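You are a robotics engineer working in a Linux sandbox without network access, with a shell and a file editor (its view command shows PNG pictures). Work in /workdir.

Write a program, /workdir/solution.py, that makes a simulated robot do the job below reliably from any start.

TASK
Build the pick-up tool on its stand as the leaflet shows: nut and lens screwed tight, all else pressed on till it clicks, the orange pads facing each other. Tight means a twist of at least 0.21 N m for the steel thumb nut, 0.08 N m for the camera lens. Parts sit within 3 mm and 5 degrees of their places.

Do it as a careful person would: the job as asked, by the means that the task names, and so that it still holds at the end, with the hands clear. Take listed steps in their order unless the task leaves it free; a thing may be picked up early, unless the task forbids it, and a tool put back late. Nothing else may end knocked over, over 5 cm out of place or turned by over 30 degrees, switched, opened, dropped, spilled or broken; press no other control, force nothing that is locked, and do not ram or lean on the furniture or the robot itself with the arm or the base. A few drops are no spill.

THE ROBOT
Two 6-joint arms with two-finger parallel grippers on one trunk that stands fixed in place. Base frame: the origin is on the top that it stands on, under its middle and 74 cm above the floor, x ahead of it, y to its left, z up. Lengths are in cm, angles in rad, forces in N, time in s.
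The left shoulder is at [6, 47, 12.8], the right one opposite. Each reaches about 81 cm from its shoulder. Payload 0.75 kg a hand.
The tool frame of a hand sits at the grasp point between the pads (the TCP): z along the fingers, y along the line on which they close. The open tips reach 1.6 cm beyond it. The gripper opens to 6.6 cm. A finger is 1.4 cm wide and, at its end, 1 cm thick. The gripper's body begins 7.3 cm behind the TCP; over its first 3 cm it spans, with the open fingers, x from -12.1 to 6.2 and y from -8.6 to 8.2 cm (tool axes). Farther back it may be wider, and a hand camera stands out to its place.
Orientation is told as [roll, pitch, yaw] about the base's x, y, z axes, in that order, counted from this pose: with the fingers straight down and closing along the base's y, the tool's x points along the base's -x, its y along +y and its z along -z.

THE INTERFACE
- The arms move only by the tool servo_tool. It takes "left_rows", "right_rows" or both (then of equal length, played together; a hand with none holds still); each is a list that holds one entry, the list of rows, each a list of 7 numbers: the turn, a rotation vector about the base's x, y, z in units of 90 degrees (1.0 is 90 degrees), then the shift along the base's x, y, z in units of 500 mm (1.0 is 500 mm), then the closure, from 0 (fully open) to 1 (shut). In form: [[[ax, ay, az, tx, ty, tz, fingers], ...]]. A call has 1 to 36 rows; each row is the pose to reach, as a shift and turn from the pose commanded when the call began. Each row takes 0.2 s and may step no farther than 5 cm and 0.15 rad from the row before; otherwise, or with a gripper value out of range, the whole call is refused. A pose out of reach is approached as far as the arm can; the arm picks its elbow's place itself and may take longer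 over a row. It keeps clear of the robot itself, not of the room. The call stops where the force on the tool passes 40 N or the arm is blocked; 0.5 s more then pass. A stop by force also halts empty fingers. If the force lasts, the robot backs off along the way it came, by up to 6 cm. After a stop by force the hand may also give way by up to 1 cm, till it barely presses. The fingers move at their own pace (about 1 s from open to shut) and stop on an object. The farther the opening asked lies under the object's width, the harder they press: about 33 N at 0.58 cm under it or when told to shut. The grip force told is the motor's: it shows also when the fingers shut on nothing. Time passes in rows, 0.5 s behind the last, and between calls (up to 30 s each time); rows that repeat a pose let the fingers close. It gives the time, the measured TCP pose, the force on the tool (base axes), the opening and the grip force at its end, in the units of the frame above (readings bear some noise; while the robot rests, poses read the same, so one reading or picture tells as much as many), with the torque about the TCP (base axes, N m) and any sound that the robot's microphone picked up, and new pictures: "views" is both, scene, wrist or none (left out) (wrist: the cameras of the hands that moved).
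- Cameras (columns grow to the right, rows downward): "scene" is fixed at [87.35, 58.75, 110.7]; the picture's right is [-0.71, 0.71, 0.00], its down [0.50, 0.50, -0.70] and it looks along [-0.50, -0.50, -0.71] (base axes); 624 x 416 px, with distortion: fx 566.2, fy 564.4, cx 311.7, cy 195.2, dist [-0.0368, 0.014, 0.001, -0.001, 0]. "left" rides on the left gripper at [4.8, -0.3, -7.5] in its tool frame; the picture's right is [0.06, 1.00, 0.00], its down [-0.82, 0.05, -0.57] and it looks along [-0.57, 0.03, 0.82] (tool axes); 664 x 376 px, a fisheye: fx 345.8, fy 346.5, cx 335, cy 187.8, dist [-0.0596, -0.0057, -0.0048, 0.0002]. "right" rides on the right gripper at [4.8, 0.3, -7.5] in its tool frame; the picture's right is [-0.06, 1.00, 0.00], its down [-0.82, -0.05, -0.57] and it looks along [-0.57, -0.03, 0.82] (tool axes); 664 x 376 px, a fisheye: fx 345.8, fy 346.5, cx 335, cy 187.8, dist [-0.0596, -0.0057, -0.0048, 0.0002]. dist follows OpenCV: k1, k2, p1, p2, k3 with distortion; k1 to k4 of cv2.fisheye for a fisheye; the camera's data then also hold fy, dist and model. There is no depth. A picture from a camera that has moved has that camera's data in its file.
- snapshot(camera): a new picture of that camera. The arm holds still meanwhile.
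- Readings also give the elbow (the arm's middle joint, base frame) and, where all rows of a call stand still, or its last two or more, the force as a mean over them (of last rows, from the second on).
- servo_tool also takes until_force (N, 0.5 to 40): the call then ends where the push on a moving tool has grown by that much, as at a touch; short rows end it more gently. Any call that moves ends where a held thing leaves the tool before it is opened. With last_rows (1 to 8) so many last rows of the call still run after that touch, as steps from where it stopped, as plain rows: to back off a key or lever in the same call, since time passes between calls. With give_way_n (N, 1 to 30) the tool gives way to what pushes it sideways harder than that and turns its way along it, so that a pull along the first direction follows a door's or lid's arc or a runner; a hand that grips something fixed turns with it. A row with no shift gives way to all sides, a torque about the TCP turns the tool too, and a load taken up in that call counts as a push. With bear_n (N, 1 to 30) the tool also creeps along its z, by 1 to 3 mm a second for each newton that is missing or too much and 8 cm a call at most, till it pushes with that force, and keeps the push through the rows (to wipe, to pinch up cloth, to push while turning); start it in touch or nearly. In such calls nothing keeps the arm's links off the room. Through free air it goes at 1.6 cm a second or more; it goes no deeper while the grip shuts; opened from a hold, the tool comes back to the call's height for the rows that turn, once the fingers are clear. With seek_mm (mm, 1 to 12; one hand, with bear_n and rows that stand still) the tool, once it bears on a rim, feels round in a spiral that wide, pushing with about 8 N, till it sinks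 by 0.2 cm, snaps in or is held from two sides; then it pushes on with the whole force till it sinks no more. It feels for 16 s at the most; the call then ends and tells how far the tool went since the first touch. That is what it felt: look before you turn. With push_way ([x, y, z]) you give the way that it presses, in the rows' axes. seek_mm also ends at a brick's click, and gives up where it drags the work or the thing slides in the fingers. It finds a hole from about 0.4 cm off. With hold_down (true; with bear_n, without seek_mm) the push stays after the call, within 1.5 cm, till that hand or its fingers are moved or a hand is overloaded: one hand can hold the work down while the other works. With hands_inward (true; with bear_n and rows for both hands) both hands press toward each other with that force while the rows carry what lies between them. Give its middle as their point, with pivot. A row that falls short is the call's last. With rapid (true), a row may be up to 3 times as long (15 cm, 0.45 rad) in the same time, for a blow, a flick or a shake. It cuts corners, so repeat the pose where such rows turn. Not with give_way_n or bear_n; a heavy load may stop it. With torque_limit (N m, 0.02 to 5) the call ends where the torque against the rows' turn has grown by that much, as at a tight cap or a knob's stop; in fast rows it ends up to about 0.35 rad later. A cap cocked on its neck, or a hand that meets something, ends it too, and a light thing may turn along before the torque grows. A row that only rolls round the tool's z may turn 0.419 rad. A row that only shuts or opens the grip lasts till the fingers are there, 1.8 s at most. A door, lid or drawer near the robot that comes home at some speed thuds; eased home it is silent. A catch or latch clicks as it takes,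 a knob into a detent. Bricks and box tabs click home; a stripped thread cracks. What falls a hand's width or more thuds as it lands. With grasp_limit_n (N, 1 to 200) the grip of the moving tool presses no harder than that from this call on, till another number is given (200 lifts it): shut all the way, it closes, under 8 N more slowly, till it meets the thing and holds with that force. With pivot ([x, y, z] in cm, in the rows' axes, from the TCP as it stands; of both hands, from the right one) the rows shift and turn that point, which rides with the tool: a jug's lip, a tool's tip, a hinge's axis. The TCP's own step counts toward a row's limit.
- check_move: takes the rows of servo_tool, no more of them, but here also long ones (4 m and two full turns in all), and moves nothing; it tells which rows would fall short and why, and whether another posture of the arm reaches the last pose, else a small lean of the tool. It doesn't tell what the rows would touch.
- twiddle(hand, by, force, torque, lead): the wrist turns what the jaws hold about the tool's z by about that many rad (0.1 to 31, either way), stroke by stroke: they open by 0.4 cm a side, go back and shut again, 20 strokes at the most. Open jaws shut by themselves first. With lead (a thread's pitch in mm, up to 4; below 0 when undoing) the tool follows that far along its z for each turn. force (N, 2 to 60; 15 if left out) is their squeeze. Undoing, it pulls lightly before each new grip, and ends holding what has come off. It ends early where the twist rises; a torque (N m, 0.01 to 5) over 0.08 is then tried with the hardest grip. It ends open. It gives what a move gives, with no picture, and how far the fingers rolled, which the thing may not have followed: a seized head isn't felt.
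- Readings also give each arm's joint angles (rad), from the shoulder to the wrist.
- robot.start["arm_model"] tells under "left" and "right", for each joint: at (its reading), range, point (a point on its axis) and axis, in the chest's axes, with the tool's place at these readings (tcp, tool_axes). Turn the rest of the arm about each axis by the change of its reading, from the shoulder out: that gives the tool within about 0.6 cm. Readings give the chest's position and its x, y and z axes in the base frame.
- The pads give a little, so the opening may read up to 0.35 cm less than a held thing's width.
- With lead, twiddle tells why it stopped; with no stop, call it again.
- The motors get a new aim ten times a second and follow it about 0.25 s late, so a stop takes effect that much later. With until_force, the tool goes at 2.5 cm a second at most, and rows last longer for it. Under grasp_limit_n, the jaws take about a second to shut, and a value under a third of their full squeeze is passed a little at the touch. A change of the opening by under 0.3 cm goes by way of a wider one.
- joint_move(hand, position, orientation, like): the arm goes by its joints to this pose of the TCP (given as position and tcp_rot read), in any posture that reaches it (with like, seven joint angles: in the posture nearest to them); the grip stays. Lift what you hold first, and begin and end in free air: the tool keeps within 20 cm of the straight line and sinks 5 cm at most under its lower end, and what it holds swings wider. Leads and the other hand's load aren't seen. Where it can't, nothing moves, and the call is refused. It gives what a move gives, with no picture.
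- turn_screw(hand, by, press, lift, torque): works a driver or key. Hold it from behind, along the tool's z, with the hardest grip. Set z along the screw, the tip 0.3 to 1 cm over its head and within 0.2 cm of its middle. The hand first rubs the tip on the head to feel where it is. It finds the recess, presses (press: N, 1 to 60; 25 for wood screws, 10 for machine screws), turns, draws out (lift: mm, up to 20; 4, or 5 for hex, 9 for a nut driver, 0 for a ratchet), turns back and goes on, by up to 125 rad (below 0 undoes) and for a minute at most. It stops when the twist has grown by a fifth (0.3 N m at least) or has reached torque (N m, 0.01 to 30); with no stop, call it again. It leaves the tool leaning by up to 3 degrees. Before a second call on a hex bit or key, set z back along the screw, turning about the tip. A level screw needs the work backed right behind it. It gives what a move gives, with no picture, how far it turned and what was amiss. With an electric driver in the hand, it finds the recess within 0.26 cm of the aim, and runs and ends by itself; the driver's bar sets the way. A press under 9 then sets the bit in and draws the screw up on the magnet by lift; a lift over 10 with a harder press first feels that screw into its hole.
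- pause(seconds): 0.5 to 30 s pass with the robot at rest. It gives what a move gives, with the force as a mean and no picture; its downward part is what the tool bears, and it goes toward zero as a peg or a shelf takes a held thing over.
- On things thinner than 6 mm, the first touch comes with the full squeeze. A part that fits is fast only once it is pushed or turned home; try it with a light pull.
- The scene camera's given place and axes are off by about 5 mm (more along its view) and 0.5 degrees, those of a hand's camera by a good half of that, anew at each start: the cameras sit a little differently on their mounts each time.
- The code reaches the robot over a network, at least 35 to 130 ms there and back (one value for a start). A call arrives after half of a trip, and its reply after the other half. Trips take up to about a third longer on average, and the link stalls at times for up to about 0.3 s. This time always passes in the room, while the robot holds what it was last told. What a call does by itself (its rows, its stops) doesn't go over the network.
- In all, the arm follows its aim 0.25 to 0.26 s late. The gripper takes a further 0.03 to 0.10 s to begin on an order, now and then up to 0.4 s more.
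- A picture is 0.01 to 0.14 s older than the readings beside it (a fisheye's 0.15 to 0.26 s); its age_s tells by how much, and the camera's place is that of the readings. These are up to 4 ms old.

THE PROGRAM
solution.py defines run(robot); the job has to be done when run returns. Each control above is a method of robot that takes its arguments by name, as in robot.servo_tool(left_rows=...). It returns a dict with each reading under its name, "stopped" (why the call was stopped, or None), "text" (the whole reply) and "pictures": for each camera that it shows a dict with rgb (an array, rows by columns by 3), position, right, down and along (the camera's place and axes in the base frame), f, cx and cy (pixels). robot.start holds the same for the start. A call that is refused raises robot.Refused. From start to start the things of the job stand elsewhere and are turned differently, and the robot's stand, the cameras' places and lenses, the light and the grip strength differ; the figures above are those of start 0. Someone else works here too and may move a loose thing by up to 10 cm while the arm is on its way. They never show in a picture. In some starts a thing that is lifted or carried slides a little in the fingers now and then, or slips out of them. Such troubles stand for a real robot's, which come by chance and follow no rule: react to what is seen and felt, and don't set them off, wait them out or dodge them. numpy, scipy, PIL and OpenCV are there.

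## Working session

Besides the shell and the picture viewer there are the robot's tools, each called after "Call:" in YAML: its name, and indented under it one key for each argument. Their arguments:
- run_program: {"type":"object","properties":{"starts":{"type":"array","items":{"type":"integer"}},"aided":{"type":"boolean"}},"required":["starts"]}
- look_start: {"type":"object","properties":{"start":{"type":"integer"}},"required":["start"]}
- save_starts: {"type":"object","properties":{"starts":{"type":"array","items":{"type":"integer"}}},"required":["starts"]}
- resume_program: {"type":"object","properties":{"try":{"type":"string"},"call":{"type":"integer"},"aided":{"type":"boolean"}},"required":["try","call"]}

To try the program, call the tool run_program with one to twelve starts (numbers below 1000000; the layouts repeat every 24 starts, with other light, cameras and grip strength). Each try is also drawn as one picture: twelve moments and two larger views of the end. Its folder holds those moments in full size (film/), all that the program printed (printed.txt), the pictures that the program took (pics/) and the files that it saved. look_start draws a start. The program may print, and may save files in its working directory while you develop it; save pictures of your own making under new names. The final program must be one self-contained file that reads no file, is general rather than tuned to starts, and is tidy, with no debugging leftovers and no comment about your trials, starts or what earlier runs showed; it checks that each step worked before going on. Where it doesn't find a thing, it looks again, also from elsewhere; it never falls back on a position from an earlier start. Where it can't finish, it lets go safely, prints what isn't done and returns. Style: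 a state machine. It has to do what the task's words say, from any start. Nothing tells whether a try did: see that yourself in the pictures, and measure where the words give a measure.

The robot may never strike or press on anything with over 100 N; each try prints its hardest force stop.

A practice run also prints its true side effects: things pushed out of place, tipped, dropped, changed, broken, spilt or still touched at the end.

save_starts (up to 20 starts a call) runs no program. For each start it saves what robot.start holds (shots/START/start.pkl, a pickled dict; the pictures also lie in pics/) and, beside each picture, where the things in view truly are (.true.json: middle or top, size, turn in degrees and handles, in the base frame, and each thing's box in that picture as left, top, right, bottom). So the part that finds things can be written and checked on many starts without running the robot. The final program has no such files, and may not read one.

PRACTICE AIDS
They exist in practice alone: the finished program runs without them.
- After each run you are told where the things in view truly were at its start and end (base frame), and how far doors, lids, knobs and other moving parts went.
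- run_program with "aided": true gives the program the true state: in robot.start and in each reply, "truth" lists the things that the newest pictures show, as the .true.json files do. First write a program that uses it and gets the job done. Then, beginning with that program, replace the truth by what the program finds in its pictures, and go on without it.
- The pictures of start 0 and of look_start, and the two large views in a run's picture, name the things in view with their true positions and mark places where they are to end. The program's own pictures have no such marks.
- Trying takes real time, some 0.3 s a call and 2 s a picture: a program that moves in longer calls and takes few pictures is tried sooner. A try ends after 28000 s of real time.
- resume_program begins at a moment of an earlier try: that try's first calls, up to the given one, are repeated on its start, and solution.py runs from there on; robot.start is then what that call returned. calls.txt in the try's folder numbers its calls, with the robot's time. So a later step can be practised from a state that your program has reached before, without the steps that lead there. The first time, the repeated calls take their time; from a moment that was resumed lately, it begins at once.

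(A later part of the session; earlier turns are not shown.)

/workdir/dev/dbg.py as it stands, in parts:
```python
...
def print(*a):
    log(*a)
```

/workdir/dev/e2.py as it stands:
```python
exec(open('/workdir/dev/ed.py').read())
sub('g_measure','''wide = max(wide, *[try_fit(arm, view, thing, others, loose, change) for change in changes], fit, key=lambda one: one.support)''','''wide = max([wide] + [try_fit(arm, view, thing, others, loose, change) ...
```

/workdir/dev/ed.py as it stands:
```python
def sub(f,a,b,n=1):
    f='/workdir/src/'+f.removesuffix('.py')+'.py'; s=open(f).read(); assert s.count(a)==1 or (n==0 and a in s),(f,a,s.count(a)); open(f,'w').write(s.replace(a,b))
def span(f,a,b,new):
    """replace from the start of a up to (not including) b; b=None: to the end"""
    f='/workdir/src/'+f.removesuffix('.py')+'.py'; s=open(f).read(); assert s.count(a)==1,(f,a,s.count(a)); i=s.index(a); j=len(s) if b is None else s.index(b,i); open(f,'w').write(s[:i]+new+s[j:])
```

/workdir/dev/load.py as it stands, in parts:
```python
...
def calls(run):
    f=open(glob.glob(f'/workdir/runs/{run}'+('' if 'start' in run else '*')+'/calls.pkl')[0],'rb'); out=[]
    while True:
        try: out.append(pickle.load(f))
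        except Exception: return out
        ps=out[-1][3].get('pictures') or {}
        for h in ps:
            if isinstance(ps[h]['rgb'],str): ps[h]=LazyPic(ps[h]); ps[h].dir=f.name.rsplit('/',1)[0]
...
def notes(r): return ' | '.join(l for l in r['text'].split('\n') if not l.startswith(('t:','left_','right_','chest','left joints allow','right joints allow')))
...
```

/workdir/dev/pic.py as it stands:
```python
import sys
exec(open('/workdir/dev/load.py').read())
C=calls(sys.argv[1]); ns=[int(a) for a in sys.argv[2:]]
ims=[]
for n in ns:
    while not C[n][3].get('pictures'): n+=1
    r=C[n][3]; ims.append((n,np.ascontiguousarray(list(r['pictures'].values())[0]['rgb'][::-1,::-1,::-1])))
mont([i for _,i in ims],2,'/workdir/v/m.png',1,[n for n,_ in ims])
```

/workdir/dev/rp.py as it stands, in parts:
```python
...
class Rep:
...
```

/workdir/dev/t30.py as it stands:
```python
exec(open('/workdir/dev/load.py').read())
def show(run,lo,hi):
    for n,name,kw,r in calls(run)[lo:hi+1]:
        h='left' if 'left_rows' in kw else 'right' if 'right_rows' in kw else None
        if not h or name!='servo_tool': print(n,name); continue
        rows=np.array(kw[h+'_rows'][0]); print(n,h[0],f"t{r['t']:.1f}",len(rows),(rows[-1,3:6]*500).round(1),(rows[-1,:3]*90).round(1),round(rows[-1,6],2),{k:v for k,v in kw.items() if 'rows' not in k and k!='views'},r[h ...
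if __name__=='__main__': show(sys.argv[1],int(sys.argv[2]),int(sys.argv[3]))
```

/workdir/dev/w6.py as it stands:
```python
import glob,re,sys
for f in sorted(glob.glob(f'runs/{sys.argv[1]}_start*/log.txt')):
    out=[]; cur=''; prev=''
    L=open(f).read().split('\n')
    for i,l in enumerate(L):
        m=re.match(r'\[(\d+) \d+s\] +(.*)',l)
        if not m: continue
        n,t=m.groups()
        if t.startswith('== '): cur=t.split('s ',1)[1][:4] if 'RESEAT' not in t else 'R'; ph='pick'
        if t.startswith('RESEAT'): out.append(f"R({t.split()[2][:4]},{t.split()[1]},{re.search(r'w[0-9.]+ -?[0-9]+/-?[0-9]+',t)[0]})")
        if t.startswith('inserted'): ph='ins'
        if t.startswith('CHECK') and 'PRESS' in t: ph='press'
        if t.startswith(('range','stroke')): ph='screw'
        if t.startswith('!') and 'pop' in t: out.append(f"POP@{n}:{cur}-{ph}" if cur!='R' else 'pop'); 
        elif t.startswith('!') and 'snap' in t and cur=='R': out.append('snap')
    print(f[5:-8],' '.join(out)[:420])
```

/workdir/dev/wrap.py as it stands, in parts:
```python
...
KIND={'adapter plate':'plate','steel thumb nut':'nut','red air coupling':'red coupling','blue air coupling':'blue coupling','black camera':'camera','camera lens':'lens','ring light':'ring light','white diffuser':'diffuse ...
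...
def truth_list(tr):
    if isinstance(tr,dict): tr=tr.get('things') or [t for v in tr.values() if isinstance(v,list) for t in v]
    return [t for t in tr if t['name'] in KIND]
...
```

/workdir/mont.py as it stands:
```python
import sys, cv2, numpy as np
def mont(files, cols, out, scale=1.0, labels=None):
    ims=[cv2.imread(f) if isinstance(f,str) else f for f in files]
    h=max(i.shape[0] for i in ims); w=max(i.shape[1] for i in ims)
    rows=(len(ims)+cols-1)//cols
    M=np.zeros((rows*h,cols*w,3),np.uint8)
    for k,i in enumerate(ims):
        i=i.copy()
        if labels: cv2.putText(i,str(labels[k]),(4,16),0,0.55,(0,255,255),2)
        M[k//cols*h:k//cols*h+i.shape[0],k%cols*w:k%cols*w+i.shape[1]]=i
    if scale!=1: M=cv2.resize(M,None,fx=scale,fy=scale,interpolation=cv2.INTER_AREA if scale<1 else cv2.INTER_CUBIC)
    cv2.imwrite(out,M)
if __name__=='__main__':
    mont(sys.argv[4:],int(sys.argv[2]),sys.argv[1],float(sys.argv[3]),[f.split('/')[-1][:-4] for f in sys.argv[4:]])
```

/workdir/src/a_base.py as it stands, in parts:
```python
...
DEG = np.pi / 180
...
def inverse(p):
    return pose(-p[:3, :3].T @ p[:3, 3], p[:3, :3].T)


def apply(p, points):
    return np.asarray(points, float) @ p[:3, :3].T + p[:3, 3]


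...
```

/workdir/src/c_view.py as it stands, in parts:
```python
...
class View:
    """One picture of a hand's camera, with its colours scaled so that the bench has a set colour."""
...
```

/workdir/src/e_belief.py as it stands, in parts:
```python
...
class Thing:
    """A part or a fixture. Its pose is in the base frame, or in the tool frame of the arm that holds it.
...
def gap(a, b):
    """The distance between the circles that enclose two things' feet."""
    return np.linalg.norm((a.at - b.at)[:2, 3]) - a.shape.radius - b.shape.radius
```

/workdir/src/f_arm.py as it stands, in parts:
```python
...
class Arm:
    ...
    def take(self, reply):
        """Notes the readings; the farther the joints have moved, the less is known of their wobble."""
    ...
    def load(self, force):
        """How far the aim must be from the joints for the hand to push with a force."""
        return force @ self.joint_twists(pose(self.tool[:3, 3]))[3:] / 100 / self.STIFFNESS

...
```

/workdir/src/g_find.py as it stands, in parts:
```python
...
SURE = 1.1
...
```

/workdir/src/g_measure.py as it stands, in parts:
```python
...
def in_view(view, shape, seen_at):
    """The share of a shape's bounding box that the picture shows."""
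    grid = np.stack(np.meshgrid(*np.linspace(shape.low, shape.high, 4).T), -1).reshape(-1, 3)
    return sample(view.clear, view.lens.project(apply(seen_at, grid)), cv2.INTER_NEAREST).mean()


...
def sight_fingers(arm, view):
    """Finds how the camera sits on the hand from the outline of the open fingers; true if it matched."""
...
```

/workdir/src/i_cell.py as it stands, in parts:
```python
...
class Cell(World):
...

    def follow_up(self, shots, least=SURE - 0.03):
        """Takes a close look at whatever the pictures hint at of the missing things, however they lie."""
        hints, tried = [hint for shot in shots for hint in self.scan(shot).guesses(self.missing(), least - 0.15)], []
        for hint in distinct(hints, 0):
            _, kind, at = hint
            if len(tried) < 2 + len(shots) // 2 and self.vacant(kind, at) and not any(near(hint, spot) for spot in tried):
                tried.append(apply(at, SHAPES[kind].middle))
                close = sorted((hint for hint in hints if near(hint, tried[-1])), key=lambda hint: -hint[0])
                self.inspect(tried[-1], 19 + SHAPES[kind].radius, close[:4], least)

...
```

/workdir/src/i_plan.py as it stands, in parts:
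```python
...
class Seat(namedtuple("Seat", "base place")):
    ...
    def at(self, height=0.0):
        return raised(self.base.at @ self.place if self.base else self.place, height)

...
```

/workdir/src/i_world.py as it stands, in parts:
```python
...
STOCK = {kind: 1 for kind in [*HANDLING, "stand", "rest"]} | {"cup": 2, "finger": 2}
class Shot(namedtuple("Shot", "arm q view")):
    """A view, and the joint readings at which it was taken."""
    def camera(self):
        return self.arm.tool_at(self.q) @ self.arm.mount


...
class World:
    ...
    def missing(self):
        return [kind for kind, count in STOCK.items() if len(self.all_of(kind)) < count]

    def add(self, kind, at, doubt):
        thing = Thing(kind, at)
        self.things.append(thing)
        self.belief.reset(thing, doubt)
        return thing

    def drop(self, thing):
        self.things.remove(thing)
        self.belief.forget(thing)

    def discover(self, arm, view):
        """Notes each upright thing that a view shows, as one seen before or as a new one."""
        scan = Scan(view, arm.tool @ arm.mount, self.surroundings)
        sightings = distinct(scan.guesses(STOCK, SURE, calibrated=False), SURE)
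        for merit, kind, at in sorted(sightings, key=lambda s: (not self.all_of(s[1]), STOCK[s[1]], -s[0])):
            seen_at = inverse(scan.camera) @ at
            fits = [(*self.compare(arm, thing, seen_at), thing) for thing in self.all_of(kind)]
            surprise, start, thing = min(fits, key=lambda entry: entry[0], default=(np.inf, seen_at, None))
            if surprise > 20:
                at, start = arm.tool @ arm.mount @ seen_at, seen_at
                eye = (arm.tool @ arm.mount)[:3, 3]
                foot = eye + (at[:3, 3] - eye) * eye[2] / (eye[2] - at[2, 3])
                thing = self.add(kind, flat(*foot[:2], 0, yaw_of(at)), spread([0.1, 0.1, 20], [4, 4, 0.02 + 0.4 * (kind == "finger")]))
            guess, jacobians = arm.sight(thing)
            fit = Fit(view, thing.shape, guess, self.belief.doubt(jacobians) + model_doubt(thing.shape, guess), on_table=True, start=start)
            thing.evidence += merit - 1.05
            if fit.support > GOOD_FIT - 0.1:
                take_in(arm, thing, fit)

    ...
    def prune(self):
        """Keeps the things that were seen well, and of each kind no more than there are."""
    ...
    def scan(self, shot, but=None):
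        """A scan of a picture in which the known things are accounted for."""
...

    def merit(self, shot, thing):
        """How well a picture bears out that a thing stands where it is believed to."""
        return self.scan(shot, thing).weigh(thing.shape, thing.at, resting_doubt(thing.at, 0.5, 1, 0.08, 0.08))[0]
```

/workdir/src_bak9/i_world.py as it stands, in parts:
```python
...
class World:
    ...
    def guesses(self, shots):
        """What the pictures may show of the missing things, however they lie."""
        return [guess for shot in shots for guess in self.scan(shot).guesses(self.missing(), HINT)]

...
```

View /workdir/v/m.png

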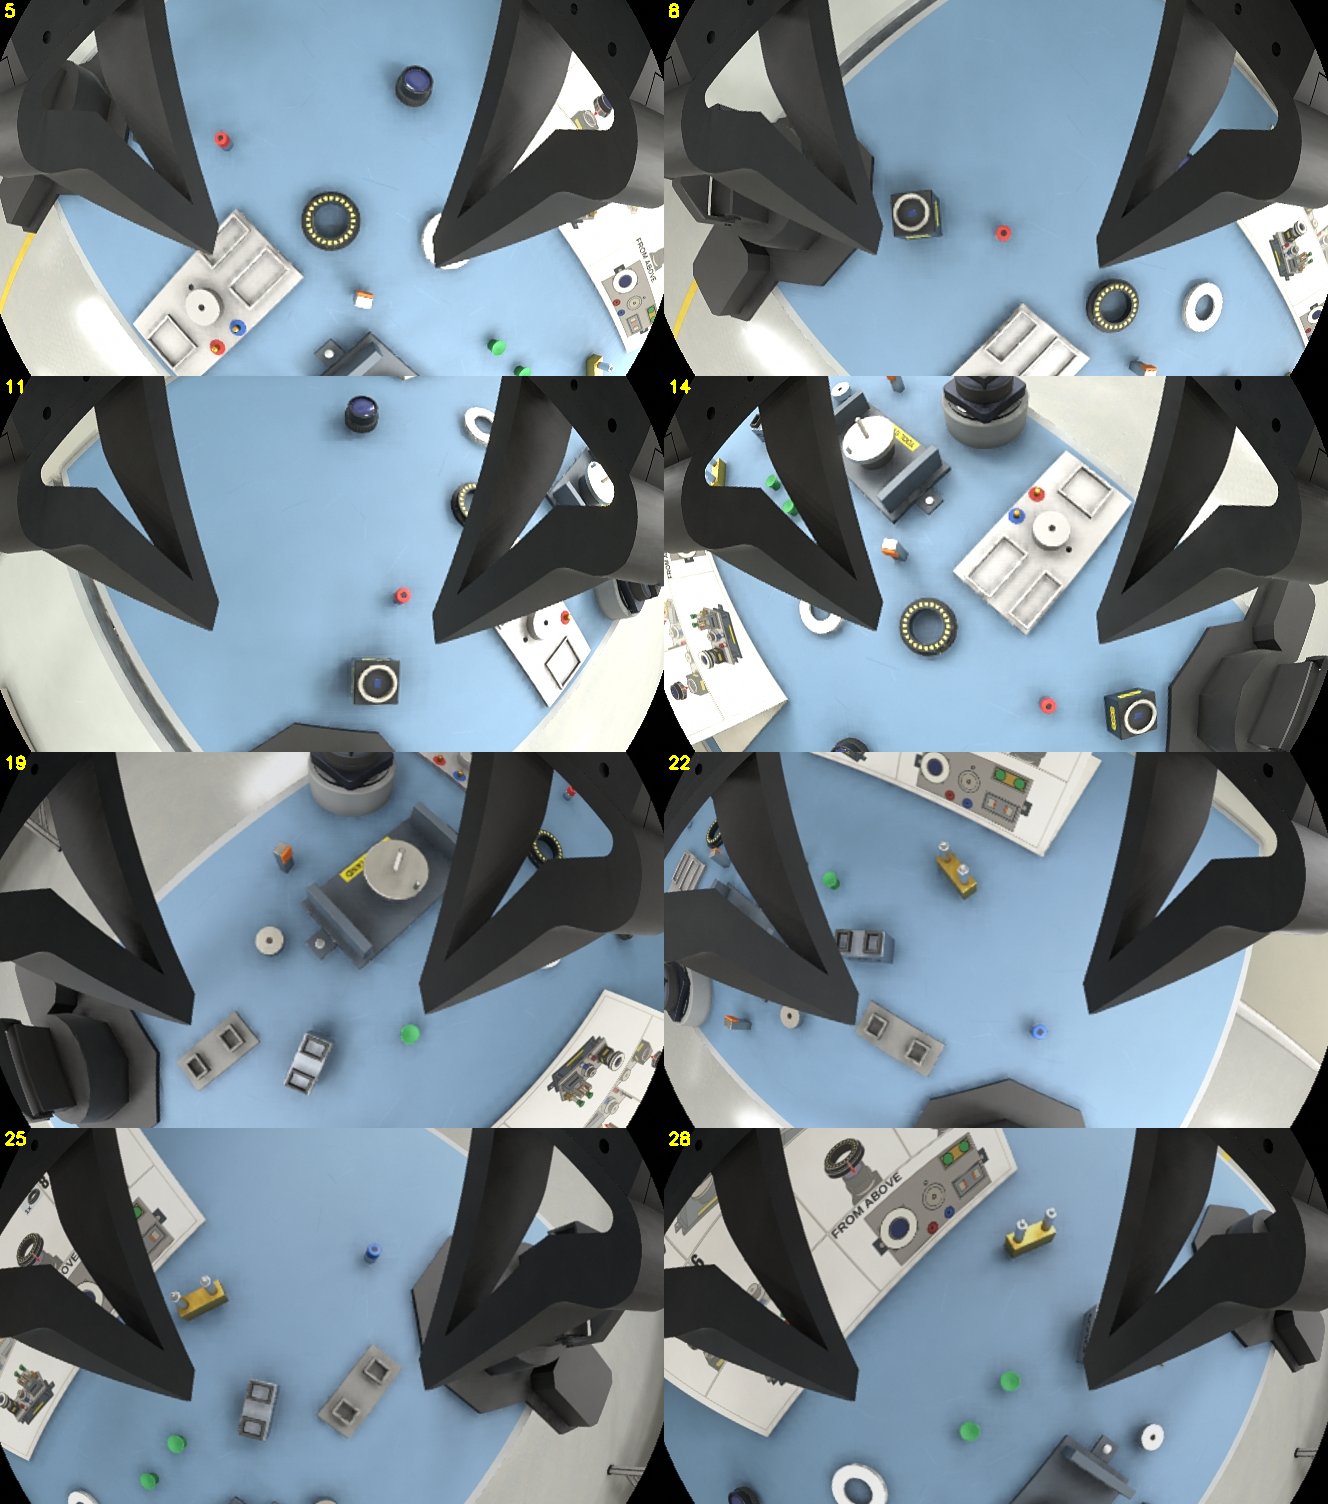

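```bash
cd /workdir && cat > dev/z14.py <<'EOF'
# replays the survey of a run; prints what each view adds
exec(open('/workdir/dev/rp.py').read())
def survey(run,verbose=True):
    C=calls(run); R=Rep(C,0,len(C)); W=Cell(R); W.allowed=lambda *a:True; shots=[]; sighted=set()
    tr=truth_list(C[0][3].get('truth') or [])
    for n,name,kw,r in C[1:]:
        if 'left_position' in r:
            for a in W.arms:
                if a.side+'_rows' in kw: a.take(r)
        if r.get('pictures'):
            a=W.arms['right' in r['pictures']]; v=View(r['pictures'][a.side],a.lens,a.mount,a.opening); v.rgb=r['pictures'][a.side]['rgb']; v.n=n
            ok=None
            if a not in sighted:
                ok=sight_fingers(a,v)
                if ok: sighted.add(a)
            if verbose: print('--',n,a.side,'fingers',ok)
            W.discover(a,v); shots.append(Shot(a,a.q,v))
            if verbose: print('  off',(a.offsets/DEG).round(1),'|',' '.join(f'{t.kind[:4]}({t.at[0,3]:.0f},{t.at[1,3]:.0f}){t.evidence:.1f}' for t in W.things))
            if len(shots)==8: break
    W.prune(); return W,shots,C
if __name__=='__main__':
    _d=distinct
    def distinct(g,l):
        r=_d(g,l); print('  seen',' '.join(f'{k[:4]}{m:.2f}({at[0,3]:.0f},{at[1,3]:.0f})' for m,k,at in r)); return r
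    _c=World.compare
    def compare(s,a,t,at):
        r=_c(s,a,t,at); 
        if r[0]<60: print('    cmp',t.kind,t.at[:2,3].round(),'%.1f'%r[0])
        return r
    World.compare=compare
    W,S,C=survey(sys.argv[1]); print(W.missing())
EOF
python3 dev/z14.py 049_start173
```

```text
-- 5 left fingers True
  seen red 1.41(21,28) cup1.34(26,-8) fing1.33(20,6) plat1.33(8,17) lens1.24(40,17) ring1.23(23,14)
  off [ 0.2 -0.3 -0.3 -2.3 -0.1 -0. ] | red (20,26)0.4 plat(7,15)0.3 lens(38,16)0.2 ring(22,13)0.2 cup(25,-10)0.3 fing(19,5)0.3
-- 8 left fingers None
  seen red 1.40(20,27) fing1.33(19,5) came1.28(15,34) diff1.27(29,3) ring1.25(22,13)
    cmp red coupling [20. 26.] 0.1
    cmp ring light [22. 13.] 0.1
    cmp finger [19.  5.] 0.1
  off [ 0.3 -0.5  0.1 -2.5 -0.1  0.3] | red (20,27)0.7 plat(7,15)0.3 lens(38,16)0.2 ring(22,13)0.4 cup(24,-10)0.3 fing(19,5)0.6 came(15,34)0.2 diff(29,3)0.2
-- 11 left fingers None
  seen red 1.34(20,27) came1.28(15,34) lens1.24(38,17)
    cmp red coupling [20. 27.] 0.5
    cmp camera [15. 34.] 2.7
    cmp lens [38. 16.] 0.6
  off [ 0.  -0.6  0.  -2.3 -0.2  0.3] | red (20,27)1.0 plat(7,15)0.3 lens(38,16)0.4 ring(22,13)0.4 cup(24,-10)0.3 fing(19,5)0.6 came(15,34)0.5 diff(29,3)0.2
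-- 14 left fingers None
  seen fing1.38(19,5) red 1.37(20,27) plat1.33(7,15) came1.29(16,34) ring1.26(22,13) fing1.14(4,-13)
    cmp red coupling [20. 27.] 1.2
    cmp plate [ 7. 15.] 0.4
    cmp camera [15. 34.] 0.0
    cmp ring light [22. 13.] 0.2
    cmp finger [19.  5.] 0.2
  off [ 0.4 -0.4  0.  -2.7 -0.3  0.5] | red (20,26)1.3 plat(7,15)0.6 lens(38,16)0.4 ring(22,13)0.6 cup(25,-10)0.3 fing(19,5)0.9 came(15,34)0.7 diff(29,3)0.2 fing(3,-13)0.1
-- 19 right fingers False
  seen nut1.37(10,-18) cup1.35(26,-14) fing1.33(5,-12) grip1.28(21,-23) rest1.25(15,-30) stan1.18(14,-5)
    cmp cup [ 25. -10.] 7.3
    cmp finger [  3. -13.] 16.6
  off [ 4.7  3.1 -2.8  0.1 -0.4 -6.4] | red (19,26)1.3 plat(5,15)0.6 lens(37,14)0.4 ring(20,12)0.6 cup(22,-11)0.6 fing(17,5)0.9 came(15,33)0.7 diff(27,1)0.2 fing(1,-12)0.4 nut(7,-17)0.3 grip(19,-20)0.2 rest(14,-28)0.2 stan(9,-4)0.1
-- 22 right fingers True
  seen vacu1.29(32,-23) fing1.28(1,-13) rest1.22(14,-29) blue1.13(24,-40)
    cmp rest [ 14. -28.] 5.2
    cmp finger [  1. -13.] 3.4
  off [ 5.6  1.3 -2.   0.6  0.4 -6.4] | red (19,25)1.3 plat(5,15)0.6 lens(37,14)0.4 ring(20,11)0.6 cup(21,-11)0.6 fing(16,4)0.9 came(15,33)0.7 diff(26,1)0.2 fing(0,-13)0.6 nut(6,-18)0.3 grip(18,-21)0.2 rest(13,-29)0.4 stan(8,-4)0.1 vacu(31,-23)0.2 blue(22,-40)0.1
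-- 25 right fingers None
  seen vacu1.32(32,-23) cup1.32(23,-11) cup1.25(22,-5) grip1.24(20,-20) blue1.23(24,-39) rest1.21(14,-29)
    cmp vacuum block [ 31. -23.] 15.9
    cmp gripper body [ 17. -21.] 0.2
    cmp blue coupling [ 21. -40.] 0.6
    cmp rest [ 12. -29.] 0.8
    cmp cup [ 20. -12.] 3.3
  off [ 7.9  0.  -0.6  1.1  1.6 -3.2] | red (18,25)1.3 plat(4,15)0.6 lens(36,13)0.4 ring(19,11)0.6 cup(20,-12)0.9 fing(15,4)0.9 came(14,33)0.7 diff(25,0)0.2 fing(-1,-13)0.6 nut(5,-18)0.3 grip(17,-21)0.4 rest(11,-30)0.5 stan(6,-5)0.1 vacu(29,-24)0.5 blue(21,-40)0.3 cup(19,-6)0.2
-- 28 right fingers None
  seen cup1.42(20,-12) cup1.41(19,-6) vacu1.37(29,-24) nut1.31(5,-19) diff1.28(21,7)
    cmp vacuum block [ 29. -24.] 0.3
    cmp nut [  5. -18.] 0.4
    cmp cup [ 20. -12.] 0.2
    cmp cup [19. -6.] 0.3
  off [ 7.9  0.1 -0.6  1.2  1.7 -3.1] | red (18,25)1.3 plat(4,15)0.6 lens(36,13)0.4 ring(19,11)0.6 cup(20,-12)1.2 fing(15,4)0.9 came(14,33)0.7 diff(25,0)0.2 fing(-1,-13)0.6 nut(5,-18)0.6 grip(17,-21)0.4 rest(11,-30)0.5 stan(6,-5)0.1 vacu(29,-24)0.8 blue(21,-40)0.3 cup(19,-6)0.6 diff(21,7)0.2
['diffuser', 'stand']
```

```bash
cd /workdir && python3 dev/pic.py 049_start174 359 368 403 427; sed -n '/state349/,$p' runs/049_start174/log.txt | grep " see " | cut -c1-150 | head -30; python3 dev/t30.py 049_start174 358 368 | cut -c1-200
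```

```text
[356 563s]  see vacu:65 plat:64 rest:49 grip:59 cup:67 cup:84 
[359 568s]  see plat:64 rest:51 grip:55 cup:81 
[363 576s]  see plat:66 rest:50 grip:46 
[371 587s]  see vacu:38 red :86 nut:77 blue:84 plat:71 rest:13 fing:72 stan:17 
[377 597s]  see came:68 lens:47 plat:78 stan:7 
[381 601s]  see  
[385 607s]  see  
[389 613s]  see red :79 came:62 
[395 627s]  see vacu:68 nut:69 blue:85 plat:63 rest:13 fing:74 
[399 632s]  see vacu:67 plat:69 rest:9 fing:65 cup:72 stan:29 
[403 639s]  see cup:75 fing:83 cup:72 
[407 645s]  see plat:74 rest:14 fing:58 cup:75 
[411 653s]  see rest:15 cup:79 
[415 658s]  see rest:12 cup:74 cup:74 
[419 663s]  see vacu:73 plat:78 fing:76 stan:35 
[423 678s]  see rest:15 cup:75 cup:81 
[427 684s]  see rest:11 fing:73 cup:74 
[431 689s]  see rest:10 fing:46 cup:75 cup:78 
[435 696s]  see blue:19 plat:48 rest:16 fing:69 cup:83 
[441 704s]  see vacu:76 came:69 ring:57 lens:50 plat:67 stan:65 
[445 708s]  see came:70 nut:66 lens:22 
[449 714s]  see  
[453 719s]  see came:64 lens:49 plat:39 
[459 735s]  see vacu:67 blue:82 plat:71 fing:78 stan:9 
[463 742s]  see rest:17 cup:73 cup:84 
[467 746s]  see plat:68 rest:12 fing:59 cup:78 cup:80 
[471 752s]  see rest:12 fing:53 cup:80 cup:70 
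[475 758s]  see vacu:66 nut:61 plat:70 rest:12 fing:69 cup:75 cup:81 
[479 763s]  see vacu:71 plat:73 rest:9 fing:66 cup:73 fing:56 cup:77 stan:36 
[483 769s]  see vacu:66 lens:33 plat:55 fing:77 stan:68 
358 r t567.1 7 [  1.8  -0.9 -34.4] [1.8 1.9 0.2] 0.42 {} [4.03, -15.82, 7.38] [  3.1  -3.  -34.5] F [-1.4, 1.3, 3.3] 3.81 0.1  
359 r t567.9 1 [0. 0. 0.] [0. 0. 0.] 0.42 {} [4.03, -15.83, 7.37] [  3.1  -3.  -34.5] F [-1.2, 0.4, 3.5] 3.81 0.2  
360 r t572.6 18 [ -6.3  -0.9 -39.8] [0.  0.4 1.4] 0.42 {} [3.59, -15.93, 3.43] [  2.6  -2.5 -33.6] F [1.4, 1.6, 3.9] 3.81 0.3  
361 r t573.5 1 [0. 0. 0.] [0. 0. 0.] 1.0 {'grasp_limit_n': 200} [3.58, -15.9, 3.38] [  2.8  -2.3 -33.5] F [0.3, 3.2, 7.1] 2.54 27.0  
362 r t575.1 5 [ 0.7  4.8 38. ] [ 1.4 -0.2 -0.4] 1.0 {} [3.73, -16.08, 6.14] [  2.6  -3.  -33.9] F [0.6, 1.1, -7.6] 2.54 27.2  
363 r t575.9 1 [0. 0. 0.] [0. 0. 0.] 1.0 {} [3.72, -16.06, 6.16] [  2.6  -3.  -33.9] F [0.8, 0.7, -7.0] 2.54 27.1  
364 check_move
365 r t579.3 30 [78.4 91.2 49.4] [ -8.5  -7.  132.9] 1.0 {} [7.94, -14.93, 17.89] [  2.3  -4.7 -23.3] F [0.6, 6.8, 1.4] 0.0 21.3  stopped in row 8 (right hand): the held thing left
366 r t580.3 1 [0. 0. 0.] [0. 0. 0.] 0.83 {'grasp_limit_n': 200} [7.89, -14.92, 17.77] [  2.3  -4.6 -23.3] F [0.5, 8.6, 2.7] 1.08 0.1  
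367 r t583.1 11 [-2.5  4.5 39.6] [ 3.4  1.  -0.1] 0.83 {} [7.51, -14.7, 21.36] [  4.   -2.5 -23.7] F [-0.2, 1.7, -5.3] 1.08 0.1  
368 check_move
```

View /workdir/v/m.png

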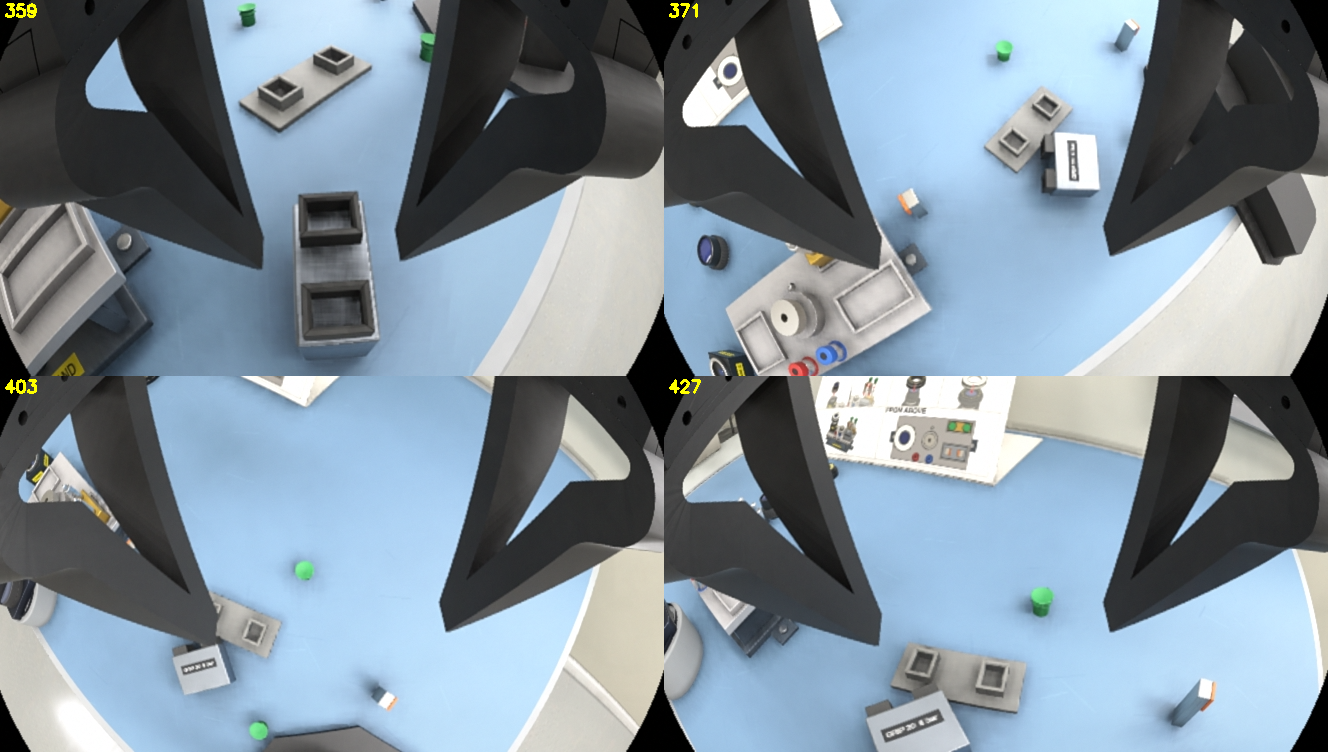

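```bash
cd /workdir && python3 dev/w6.py 049 | cut -c1-330; grep -B6 -A3 "passed its limit" runs/049_start{188,157}/log.txt | grep -v " see " | cut -c14-230; for s in 183; do grep -v " see " runs/049_start$s/log.txt | grep -B4 -A6 "did not get down" | cut -c1-200; done; grep -c "PRESS" runs/049*/log.txt
```

```text
049_start157 POP@606:lens-pick R(came,6,w4.02 -180/-0) snap POP@909:ring-pick R(came,6,w4.04 90/-48) snap
049_start168 POP@616:lens-screw R(came,6,w4.02 90/0) snap
049_start169 POP@471:lens-pick POP@737:ring-pick R(came,6,w4.02 179/-48) R(came,9,w4.03 179/-48) snap POP@833:diff-pick R(came,6,w4.03 179/-48) snap
049_start170 POP@475:lens-screw POP@511:lens-screw POP@530:lens-screw R(came,6,w4.02 -0/0) snap POP@824:ring-pick R(came,6,w4.03 179/-48) R(came,9,w4.02 -180/-48) R(came,14,w4.02 -179/-48) snap POP@940:diff-pick R(came,6,w4.02 -179/-48) R(came,9,w4.02 -179/-48) snap
049_start173 
049_start174 
049_start179 POP@495:lens-screw R(came,6,w4.02 0/-0) snap
049_start180 POP@529:lens-screw POP@554:lens-screw R(came,6,w4.04 0/0) snap
049_start182 POP@452:lens-pick POP@509:lens-screw R(came,6,w4.03 1/0) snap POP@806:diff-pick R(came,6,w4.02 -179/-48) snap
049_start183 POP@545:lens-screw R(came,6,w4.02 1/-0) snap
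049_start188 POP@524:lens-pick R(came,6,w4.03 -0/0) snap POP@854:ring-pick R(came,6,w4.02 180/-48) snap
049_start190 POP@488:lens-screw POP@525:lens-screw POP@539:lens-screw R(came,6,w4.02 -0/0) snap POP@791:ring-press R(came,6,w4.03 180/-48) snap
t188/log.txt-[84 127s]  merit diffuser 1.2
t188/log.txt-[87 131s]  merit diffuser 1.2
t188/log.txt-[106 161s]  sink False  10.6/12 9.4/10 6.7/12 5.1/11 4.1/10 3.7/10 3.7/10 3.7/10 3.0/6 2.9/6 2.9/5 xy [-0.4  0.3]
t188/log.txt:[107 162s]   !  stopped in row 1 (right hand): the force on the tool passed its limit at 40 N (the readings are from after the stop)
t188/log.txt-[112 167s]  hints diff1.42(28,-28,0.1,t0)

t157/log.txt-[218 353s]  merit nut 1.4
t157/log.txt-[221 357s]  merit nut 1.35
t157/log.txt:[239 393s]   !  stopped in row 2 (left hand): the force on the tool passed its limit at 40 N (the readings are from after the stop)
t157/log.txt-[239 393s]  sink False  10.6/5 9.2/3 6.4/20 5.1/11 3.8/3 3.5/2 1.8/14 1.2/13 1.2/16 1.4/16 xy [ 0.2 -1.6]
t157/log.txt-[245 401s]  hints nut1.43(24,30,-0.0,t0)
[656 946s]  reseated True
[674 952s] == state656 real 1537s cup [ 17. -19.] r c15.8 w1.76 164/-12>-179/-12 (19s)
[677 966s]  merit cup 1.31
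[680 971s]  merit cup 1.36
[681 974s] Trouble: the hand did not get down to the cup.
[686 983s]  hints cup1.40(17,-19,-0.0,t0)
[694 996s]  inspected>1.07 cup1.35(17,-19,-0.0,t0)
[710 996s] == state694 real 1606s cup [  5. -23.] r c17.2 w1.78 106/0>-179/0 (19s)
[713 1008s]  merit cup 1.36
[716 1012s]  merit cup 1.3
[736 1040s]   ! snap 
--
[739 1044s] CHECK cup SEARCH sup0.68 [-0.1 -0.1 -0.  -0.1 -0.1  0.1] true [16.0, -10.6] z10.5 yaw-77.0 tilt0
[743 1044s] == state739 real 1665s cup [ 17. -19.] r c10.8 w1.76 165/-12>136/-12 (3s)
[746 1050s]  merit cup 1.33
[749 1057s]  merit cup 1.35
[750 1060s] Trouble: the hand did not get down to the cup.
[755 1068s]  hints cup1.40(17,-19,-0.0,t0)
[763 1081s]  inspected>1.07 cup1.35(17,-19,-0.0,t0)
[767 1081s] == state763 real 1718s cup [ 17. -19.] r c11.7 w1.78 105/-36>136/-36 (5s)
[770 1088s]  merit cup 1.38
[773 1095s]  merit cup 1.35
[793 1122s]   ! snap 
runs/049_start157/log.txt:1
runs/049_start168/log.txt:1
runs/049_start169/log.txt:1
runs/049_start170/log.txt:1
runs/049_start173/log.txt:0
runs/049_start174/log.txt:0
runs/049_start179/log.txt:1
runs/049_start180/log.txt:1
runs/049_start182/log.txt:1
runs/049_start183/log.txt:1
runs/049_start188/log.txt:1
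runs/049_start190/log.txt:1
```

```bash
cd /workdir && cat > /tmp/e.py <<'EOF'
exec(open('/workdir/dev/ed.py').read())
sub('i_world.py','''            if surprise > 20:
''','''            if surprise <= 20 and STOCK[kind] > 1 and np.linalg.norm((arm.tool @ arm.mount @ seen_at - thing.at)[:2, 3]) > 2:
                continue  # it may as well be the other one of the pair
            if surprise > 20:
''')
sub('i_cell.py','''    def follow_up(self, shots, least=SURE - 0.03):
        """Takes a close look at whatever the pictures hint at of the missing things, however they lie."""
        hints, tried = [hint for shot in shots for hint in self.scan(shot).guesses(self.missing(), least - 0.15)], []
''','''    def hints(self, shot, least):
        """What a picture may show of the missing things; a loose thing that should be just there and is not is missing too."""
        hints = self.scan(shot).guesses(self.missing(), least)
        gone = [thing for thing in self.things if not thing.base and thing.kind != "stand"
                and any(gap(thing, Thing(*hint[1:])) < -1 for hint in hints) and self.is_gone(shot, thing)]
        for thing in gone:
            self.drop(thing)
        return self.hints(shot, least) if gone else hints

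    def follow_up(self, shots, least=SURE - 0.03):
        """Takes a close look at whatever the pictures hint at of the missing things, however they lie."""
        hints, tried = [hint for shot in shots for hint in self.hints(shot, least - 0.15)], []
''')
sub('i_world.py','''    def merit(self, shot, thing):''','''    def is_gone(self, shot, thing):
        """Whether a picture has a thing's place in view and does not show it there."""
        return in_view(shot.view, thing.shape, inverse(shot.camera()) @ thing.at) > 0.8 and self.merit(shot, thing) < 0.7

    def merit(self, shot, thing):''')
EOF
python3 /tmp/e.py
cat > dev/z15.py <<'EOF'
exec(open('/workdir/dev/z14.py').read().rsplit("\nif __name__",1)[0])
runs=[r.split('/')[-1] for r in sorted(glob.glob('runs/04[789]_start*'))][int(sys.argv[1])::2]
for run in runs:
    try: W,S,C=survey(run,False)
    except Exception as e: print(run,'ERR',repr(e)); continue
    tr=truth_list(C[0][3]['truth']); E=[]
    for t in W.things:
        d=[np.hypot(*(apply(t.at,t.shape.middle)[:2]-x['centre'][:2])) for x in tr if KIND[x['name']]==t.kind]
        if d: E.append((min(d),t.kind))
    gone=[(k,t.kind,round(W.merit(s,t),2)) for k,s in enumerate(S) for t in W.things if t.kind!='stand' and W.is_gone(s,t)]
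    print(run,'missing',W.missing(),'worst %.1f %s'%max(E),'median %.1f'%np.median([e for e,k in E]),gone,flush=True)
EOF
time (python3 dev/z15.py 0 > /tmp/a0.txt & python3 dev/z15.py 1 > /tmp/a1.txt; wait); cat /tmp/a0.txt /tmp/a1.txt | sort
```

```text
047_start129 missing ['lens', 'cup', 'stand'] worst 0.5 vacuum block median 0.4 []
047_start84 missing [] worst 0.4 camera median 0.3 []
047_start85 missing ['nut', 'gripper body', 'lens', 'finger'] worst 0.4 finger median 0.2 []
047_start86 missing [] worst 0.5 blue coupling median 0.4 []
047_start87 missing ['stand'] worst 1.0 plate median 0.5 []
047_start88 missing ['stand'] worst 0.5 ring light median 0.3 []
047_start90 missing ['finger', 'stand'] worst 0.4 cup median 0.3 []
047_start91 missing ['plate', 'nut', 'stand'] worst 0.5 cup median 0.3 []
047_start92 missing ['stand'] worst 0.2 plate median 0.1 []
047_start93 missing ['plate'] worst 0.2 vacuum block median 0.1 []
047_start94 missing ['stand'] worst 0.5 finger median 0.4 [(0, 'cup', np.float64(0.41))]
047_start95 missing ['stand'] worst 0.8 cup median 0.6 [(2, 'lens', np.float64(0.68)), (7, 'blue coupling', np.float64(0.7))]
048_start147 missing ['finger', 'stand'] worst 0.6 gripper body median 0.4 [(4, 'red coupling', np.float64(0.33))]
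048_start148 missing ['plate', 'stand'] worst 18.6 finger median 0.4 [(4, 'red coupling', np.float64(0.31))]
048_start151 missing ['stand'] worst 0.6 lens median 0.4 [(7, 'blue coupling', np.float64(0.08))]
048_start152 missing ['plate', 'gripper body', 'finger', 'stand'] worst 0.5 red coupling median 0.5 []
048_start153 missing ['cup', 'stand'] worst 0.4 finger median 0.3 [(4, 'nut', np.float64(0.62))]
048_start154 missing ['plate', 'stand'] worst 0.7 red coupling median 0.3 []
048_start157 missing ['nut', 'gripper body', 'lens', 'finger'] worst 0.4 finger median 0.2 []
048_start160 missing ['stand'] worst 0.5 ring light median 0.3 []
048_start161 missing ['stand'] worst 0.6 finger median 0.3 [(4, 'nut', np.float64(0.54))]
048_start162 missing ['finger', 'stand'] worst 0.5 cup median 0.3 []
048_start163 missing ['plate', 'nut'] worst 0.5 cup median 0.2 []
048_start165 missing ['stand'] worst 0.3 vacuum block median 0.2 [(6, 'finger', np.float64(0.45))]
049_start157 missing ['nut', 'gripper body', 'lens', 'finger'] worst 0.4 finger median 0.2 []
049_start168 missing ['finger'] worst 0.8 blue coupling median 0.7 []
049_start169 missing ['stand'] worst 1.2 vacuum block median 0.7 []
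049_start170 missing ['gripper body', 'stand'] worst 0.6 cup median 0.3 []
049_start173 missing ['stand'] worst 0.6 blue coupling median 0.2 []
049_start174 missing ['stand'] worst 0.4 diffuser median 0.2 []
049_start179 missing [] worst 0.4 gripper body median 0.3 []
049_start180 missing ['stand'] worst 0.4 red coupling median 0.3 []
049_start182 missing [] worst 0.5 plate median 0.3 []
049_start183 missing ['stand'] worst 1.2 plate median 0.6 []
049_start188 missing ['stand'] worst 0.2 finger median 0.1 []
049_start190 missing ['stand'] worst 0.5 finger median 0.3 []
real	9m39.761s
user	18m6.565s
sys	0m27.118s
```

```bash
cd /workdir; python3 dev/t30.py 049_start183 676 683 | cut -c1-200;  python3 dev/t30.py 049_start183 747 751 | cut -c1-200; grep -h "inspected.*stan" runs/04[89]*/log.txt | sed 's/.*\(stan[0-9.]*\).*/\1/' | sort | tr '\n' ' '; cat > /tmp/q.py <<'EOF'
exec(open('/workdir/dev/load.py').read())
C=calls('049_start183')
for n in (678,679,680,681,748,749,750): 
    r=C[n][3]; print(n,np.array(r['right_joint angles']),notes(r)[:200])
EOF
python3 /tmp/q.py
```

```text
676 r t965.1 31 [ -85.6  209.2 -123.2] [ 14.2   0.8 164.6] 0.0 {} [19.34, -20.12, 10.04] [  1.4 -11.1 164.1] F [-1.2, -2.5, 2.1] 6.59 0.1  
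677 r t965.9 1 [0. 0. 0.] [0. 0. 0.] 0.0 {} [19.33, -20.12, 10.03] [  1.4 -11.1 164.1] F [-1.3, -1.1, 2.9] 6.59 0.1  
678 r t967.8 1 [0. 0. 0.] [0. 0. 0.] 0.55 {} [19.34, -20.1, 9.98] [  1.2 -11.2 164.4] F [0.4, -0.1, 1.6] 3.01 0.0  
679 r t970.4 10 [-11.3   5.1 -58.7] [0.  0.2 0.2] 0.55 {} [18.39, -19.51, 4.36] [  1.  -11.2 164.3] F [1.1, 0.7, 3.0] 3.01 0.2  
680 r t971.1 1 [0. 0. 0.] [0. 0. 0.] 0.55 {} [18.38, -19.51, 4.35] [  1.  -11.2 164.3] F [1.1, -1.1, 3.2] 3.01 0.1  
681 r t974.5 12 [ -6.3   0.5 -24.6] [-0.   0.2  0.4] 0.55 {} [17.93, -19.43, 2.51] [  0.3 -11.2 165.1] F [2.0, -4.8, 19.1] 2.81 0.1  
682 r t977.2 11 [13.8 -0.7 47.9] [ 0.9 -0.9 -0.9] 0.55 {} [18.43, -19.82, 5.76] [  1.4 -11.5 164.9] F [0.0, 0.1, -6.0] 3.0 0.1  
683 check_move
747 r t1053.7 1 [0. 0. 0.] [0. 0. 0.] 0.55 {} [19.73, -19.75, 10.5] [  0.9 -11.  165. ] F [-0.2, 1.9, 1.7] 2.86 0.0  
748 r t1056.4 11 [-17.7   3.4 -63.5] [-0.8  0.3  0.9] 0.55 {} [18.05, -19.53, 4.29] [  1.5 -10.7 165.4] F [1.9, 0.1, 3.9] 2.86 0.0  
749 r t1057.2 1 [0. 0. 0.] [0. 0. 0.] 0.55 {} [18.04, -19.54, 4.28] [  1.5 -10.7 165.4] F [1.1, 1.3, 3.2] 2.86 0.1  
750 r t1060.3 11 [ -2.6   0.9 -23.9] [ 0.1  0.7 -0.1] 0.55 {} [17.96, -19.22, 2.54] [  1.  -11.6 165.8] F [-0.4, -5.1, 19.1] 2.72 0.1  
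751 r t1063.1 11 [14.3 -0.5 47.9] [ 0.9 -1.  -1. ] 0.55 {} [18.68, -19.81, 5.83] [  2.1 -11.5 165.1] F [-1.3, 0.0, -6.2] 2.88 0.0  
stan0.84 stan1.19 stan1.22 stan1.22 stan1.22 stan1.22 stan1.22 stan1.22 stan1.23 stan1.23 stan1.23 stan1.23 stan1.23 stan1.24 stan1.24 stan1.24 stan1.25 stan1.25 678 [ 0.99 -0.04  0.    2.08  0.19  1.19 -1.96] 
679 [ 1.03  0.06  0.    2.18  0.22  0.99 -1.97] 
680 [ 1.03  0.06  0.    2.18  0.22  0.99 -1.97] 
681 [ 1.04  0.09  0.    2.21  0.24  0.91 -2.  ] 
748 [ 1.04  0.06  0.    2.18  0.21  0.99 -1.97] 
749 [ 1.04  0.06  0.    2.18  0.21  0.99 -1.97] 
750 [ 1.04  0.1   0.    2.19  0.24  0.93 -2.  ] 
```

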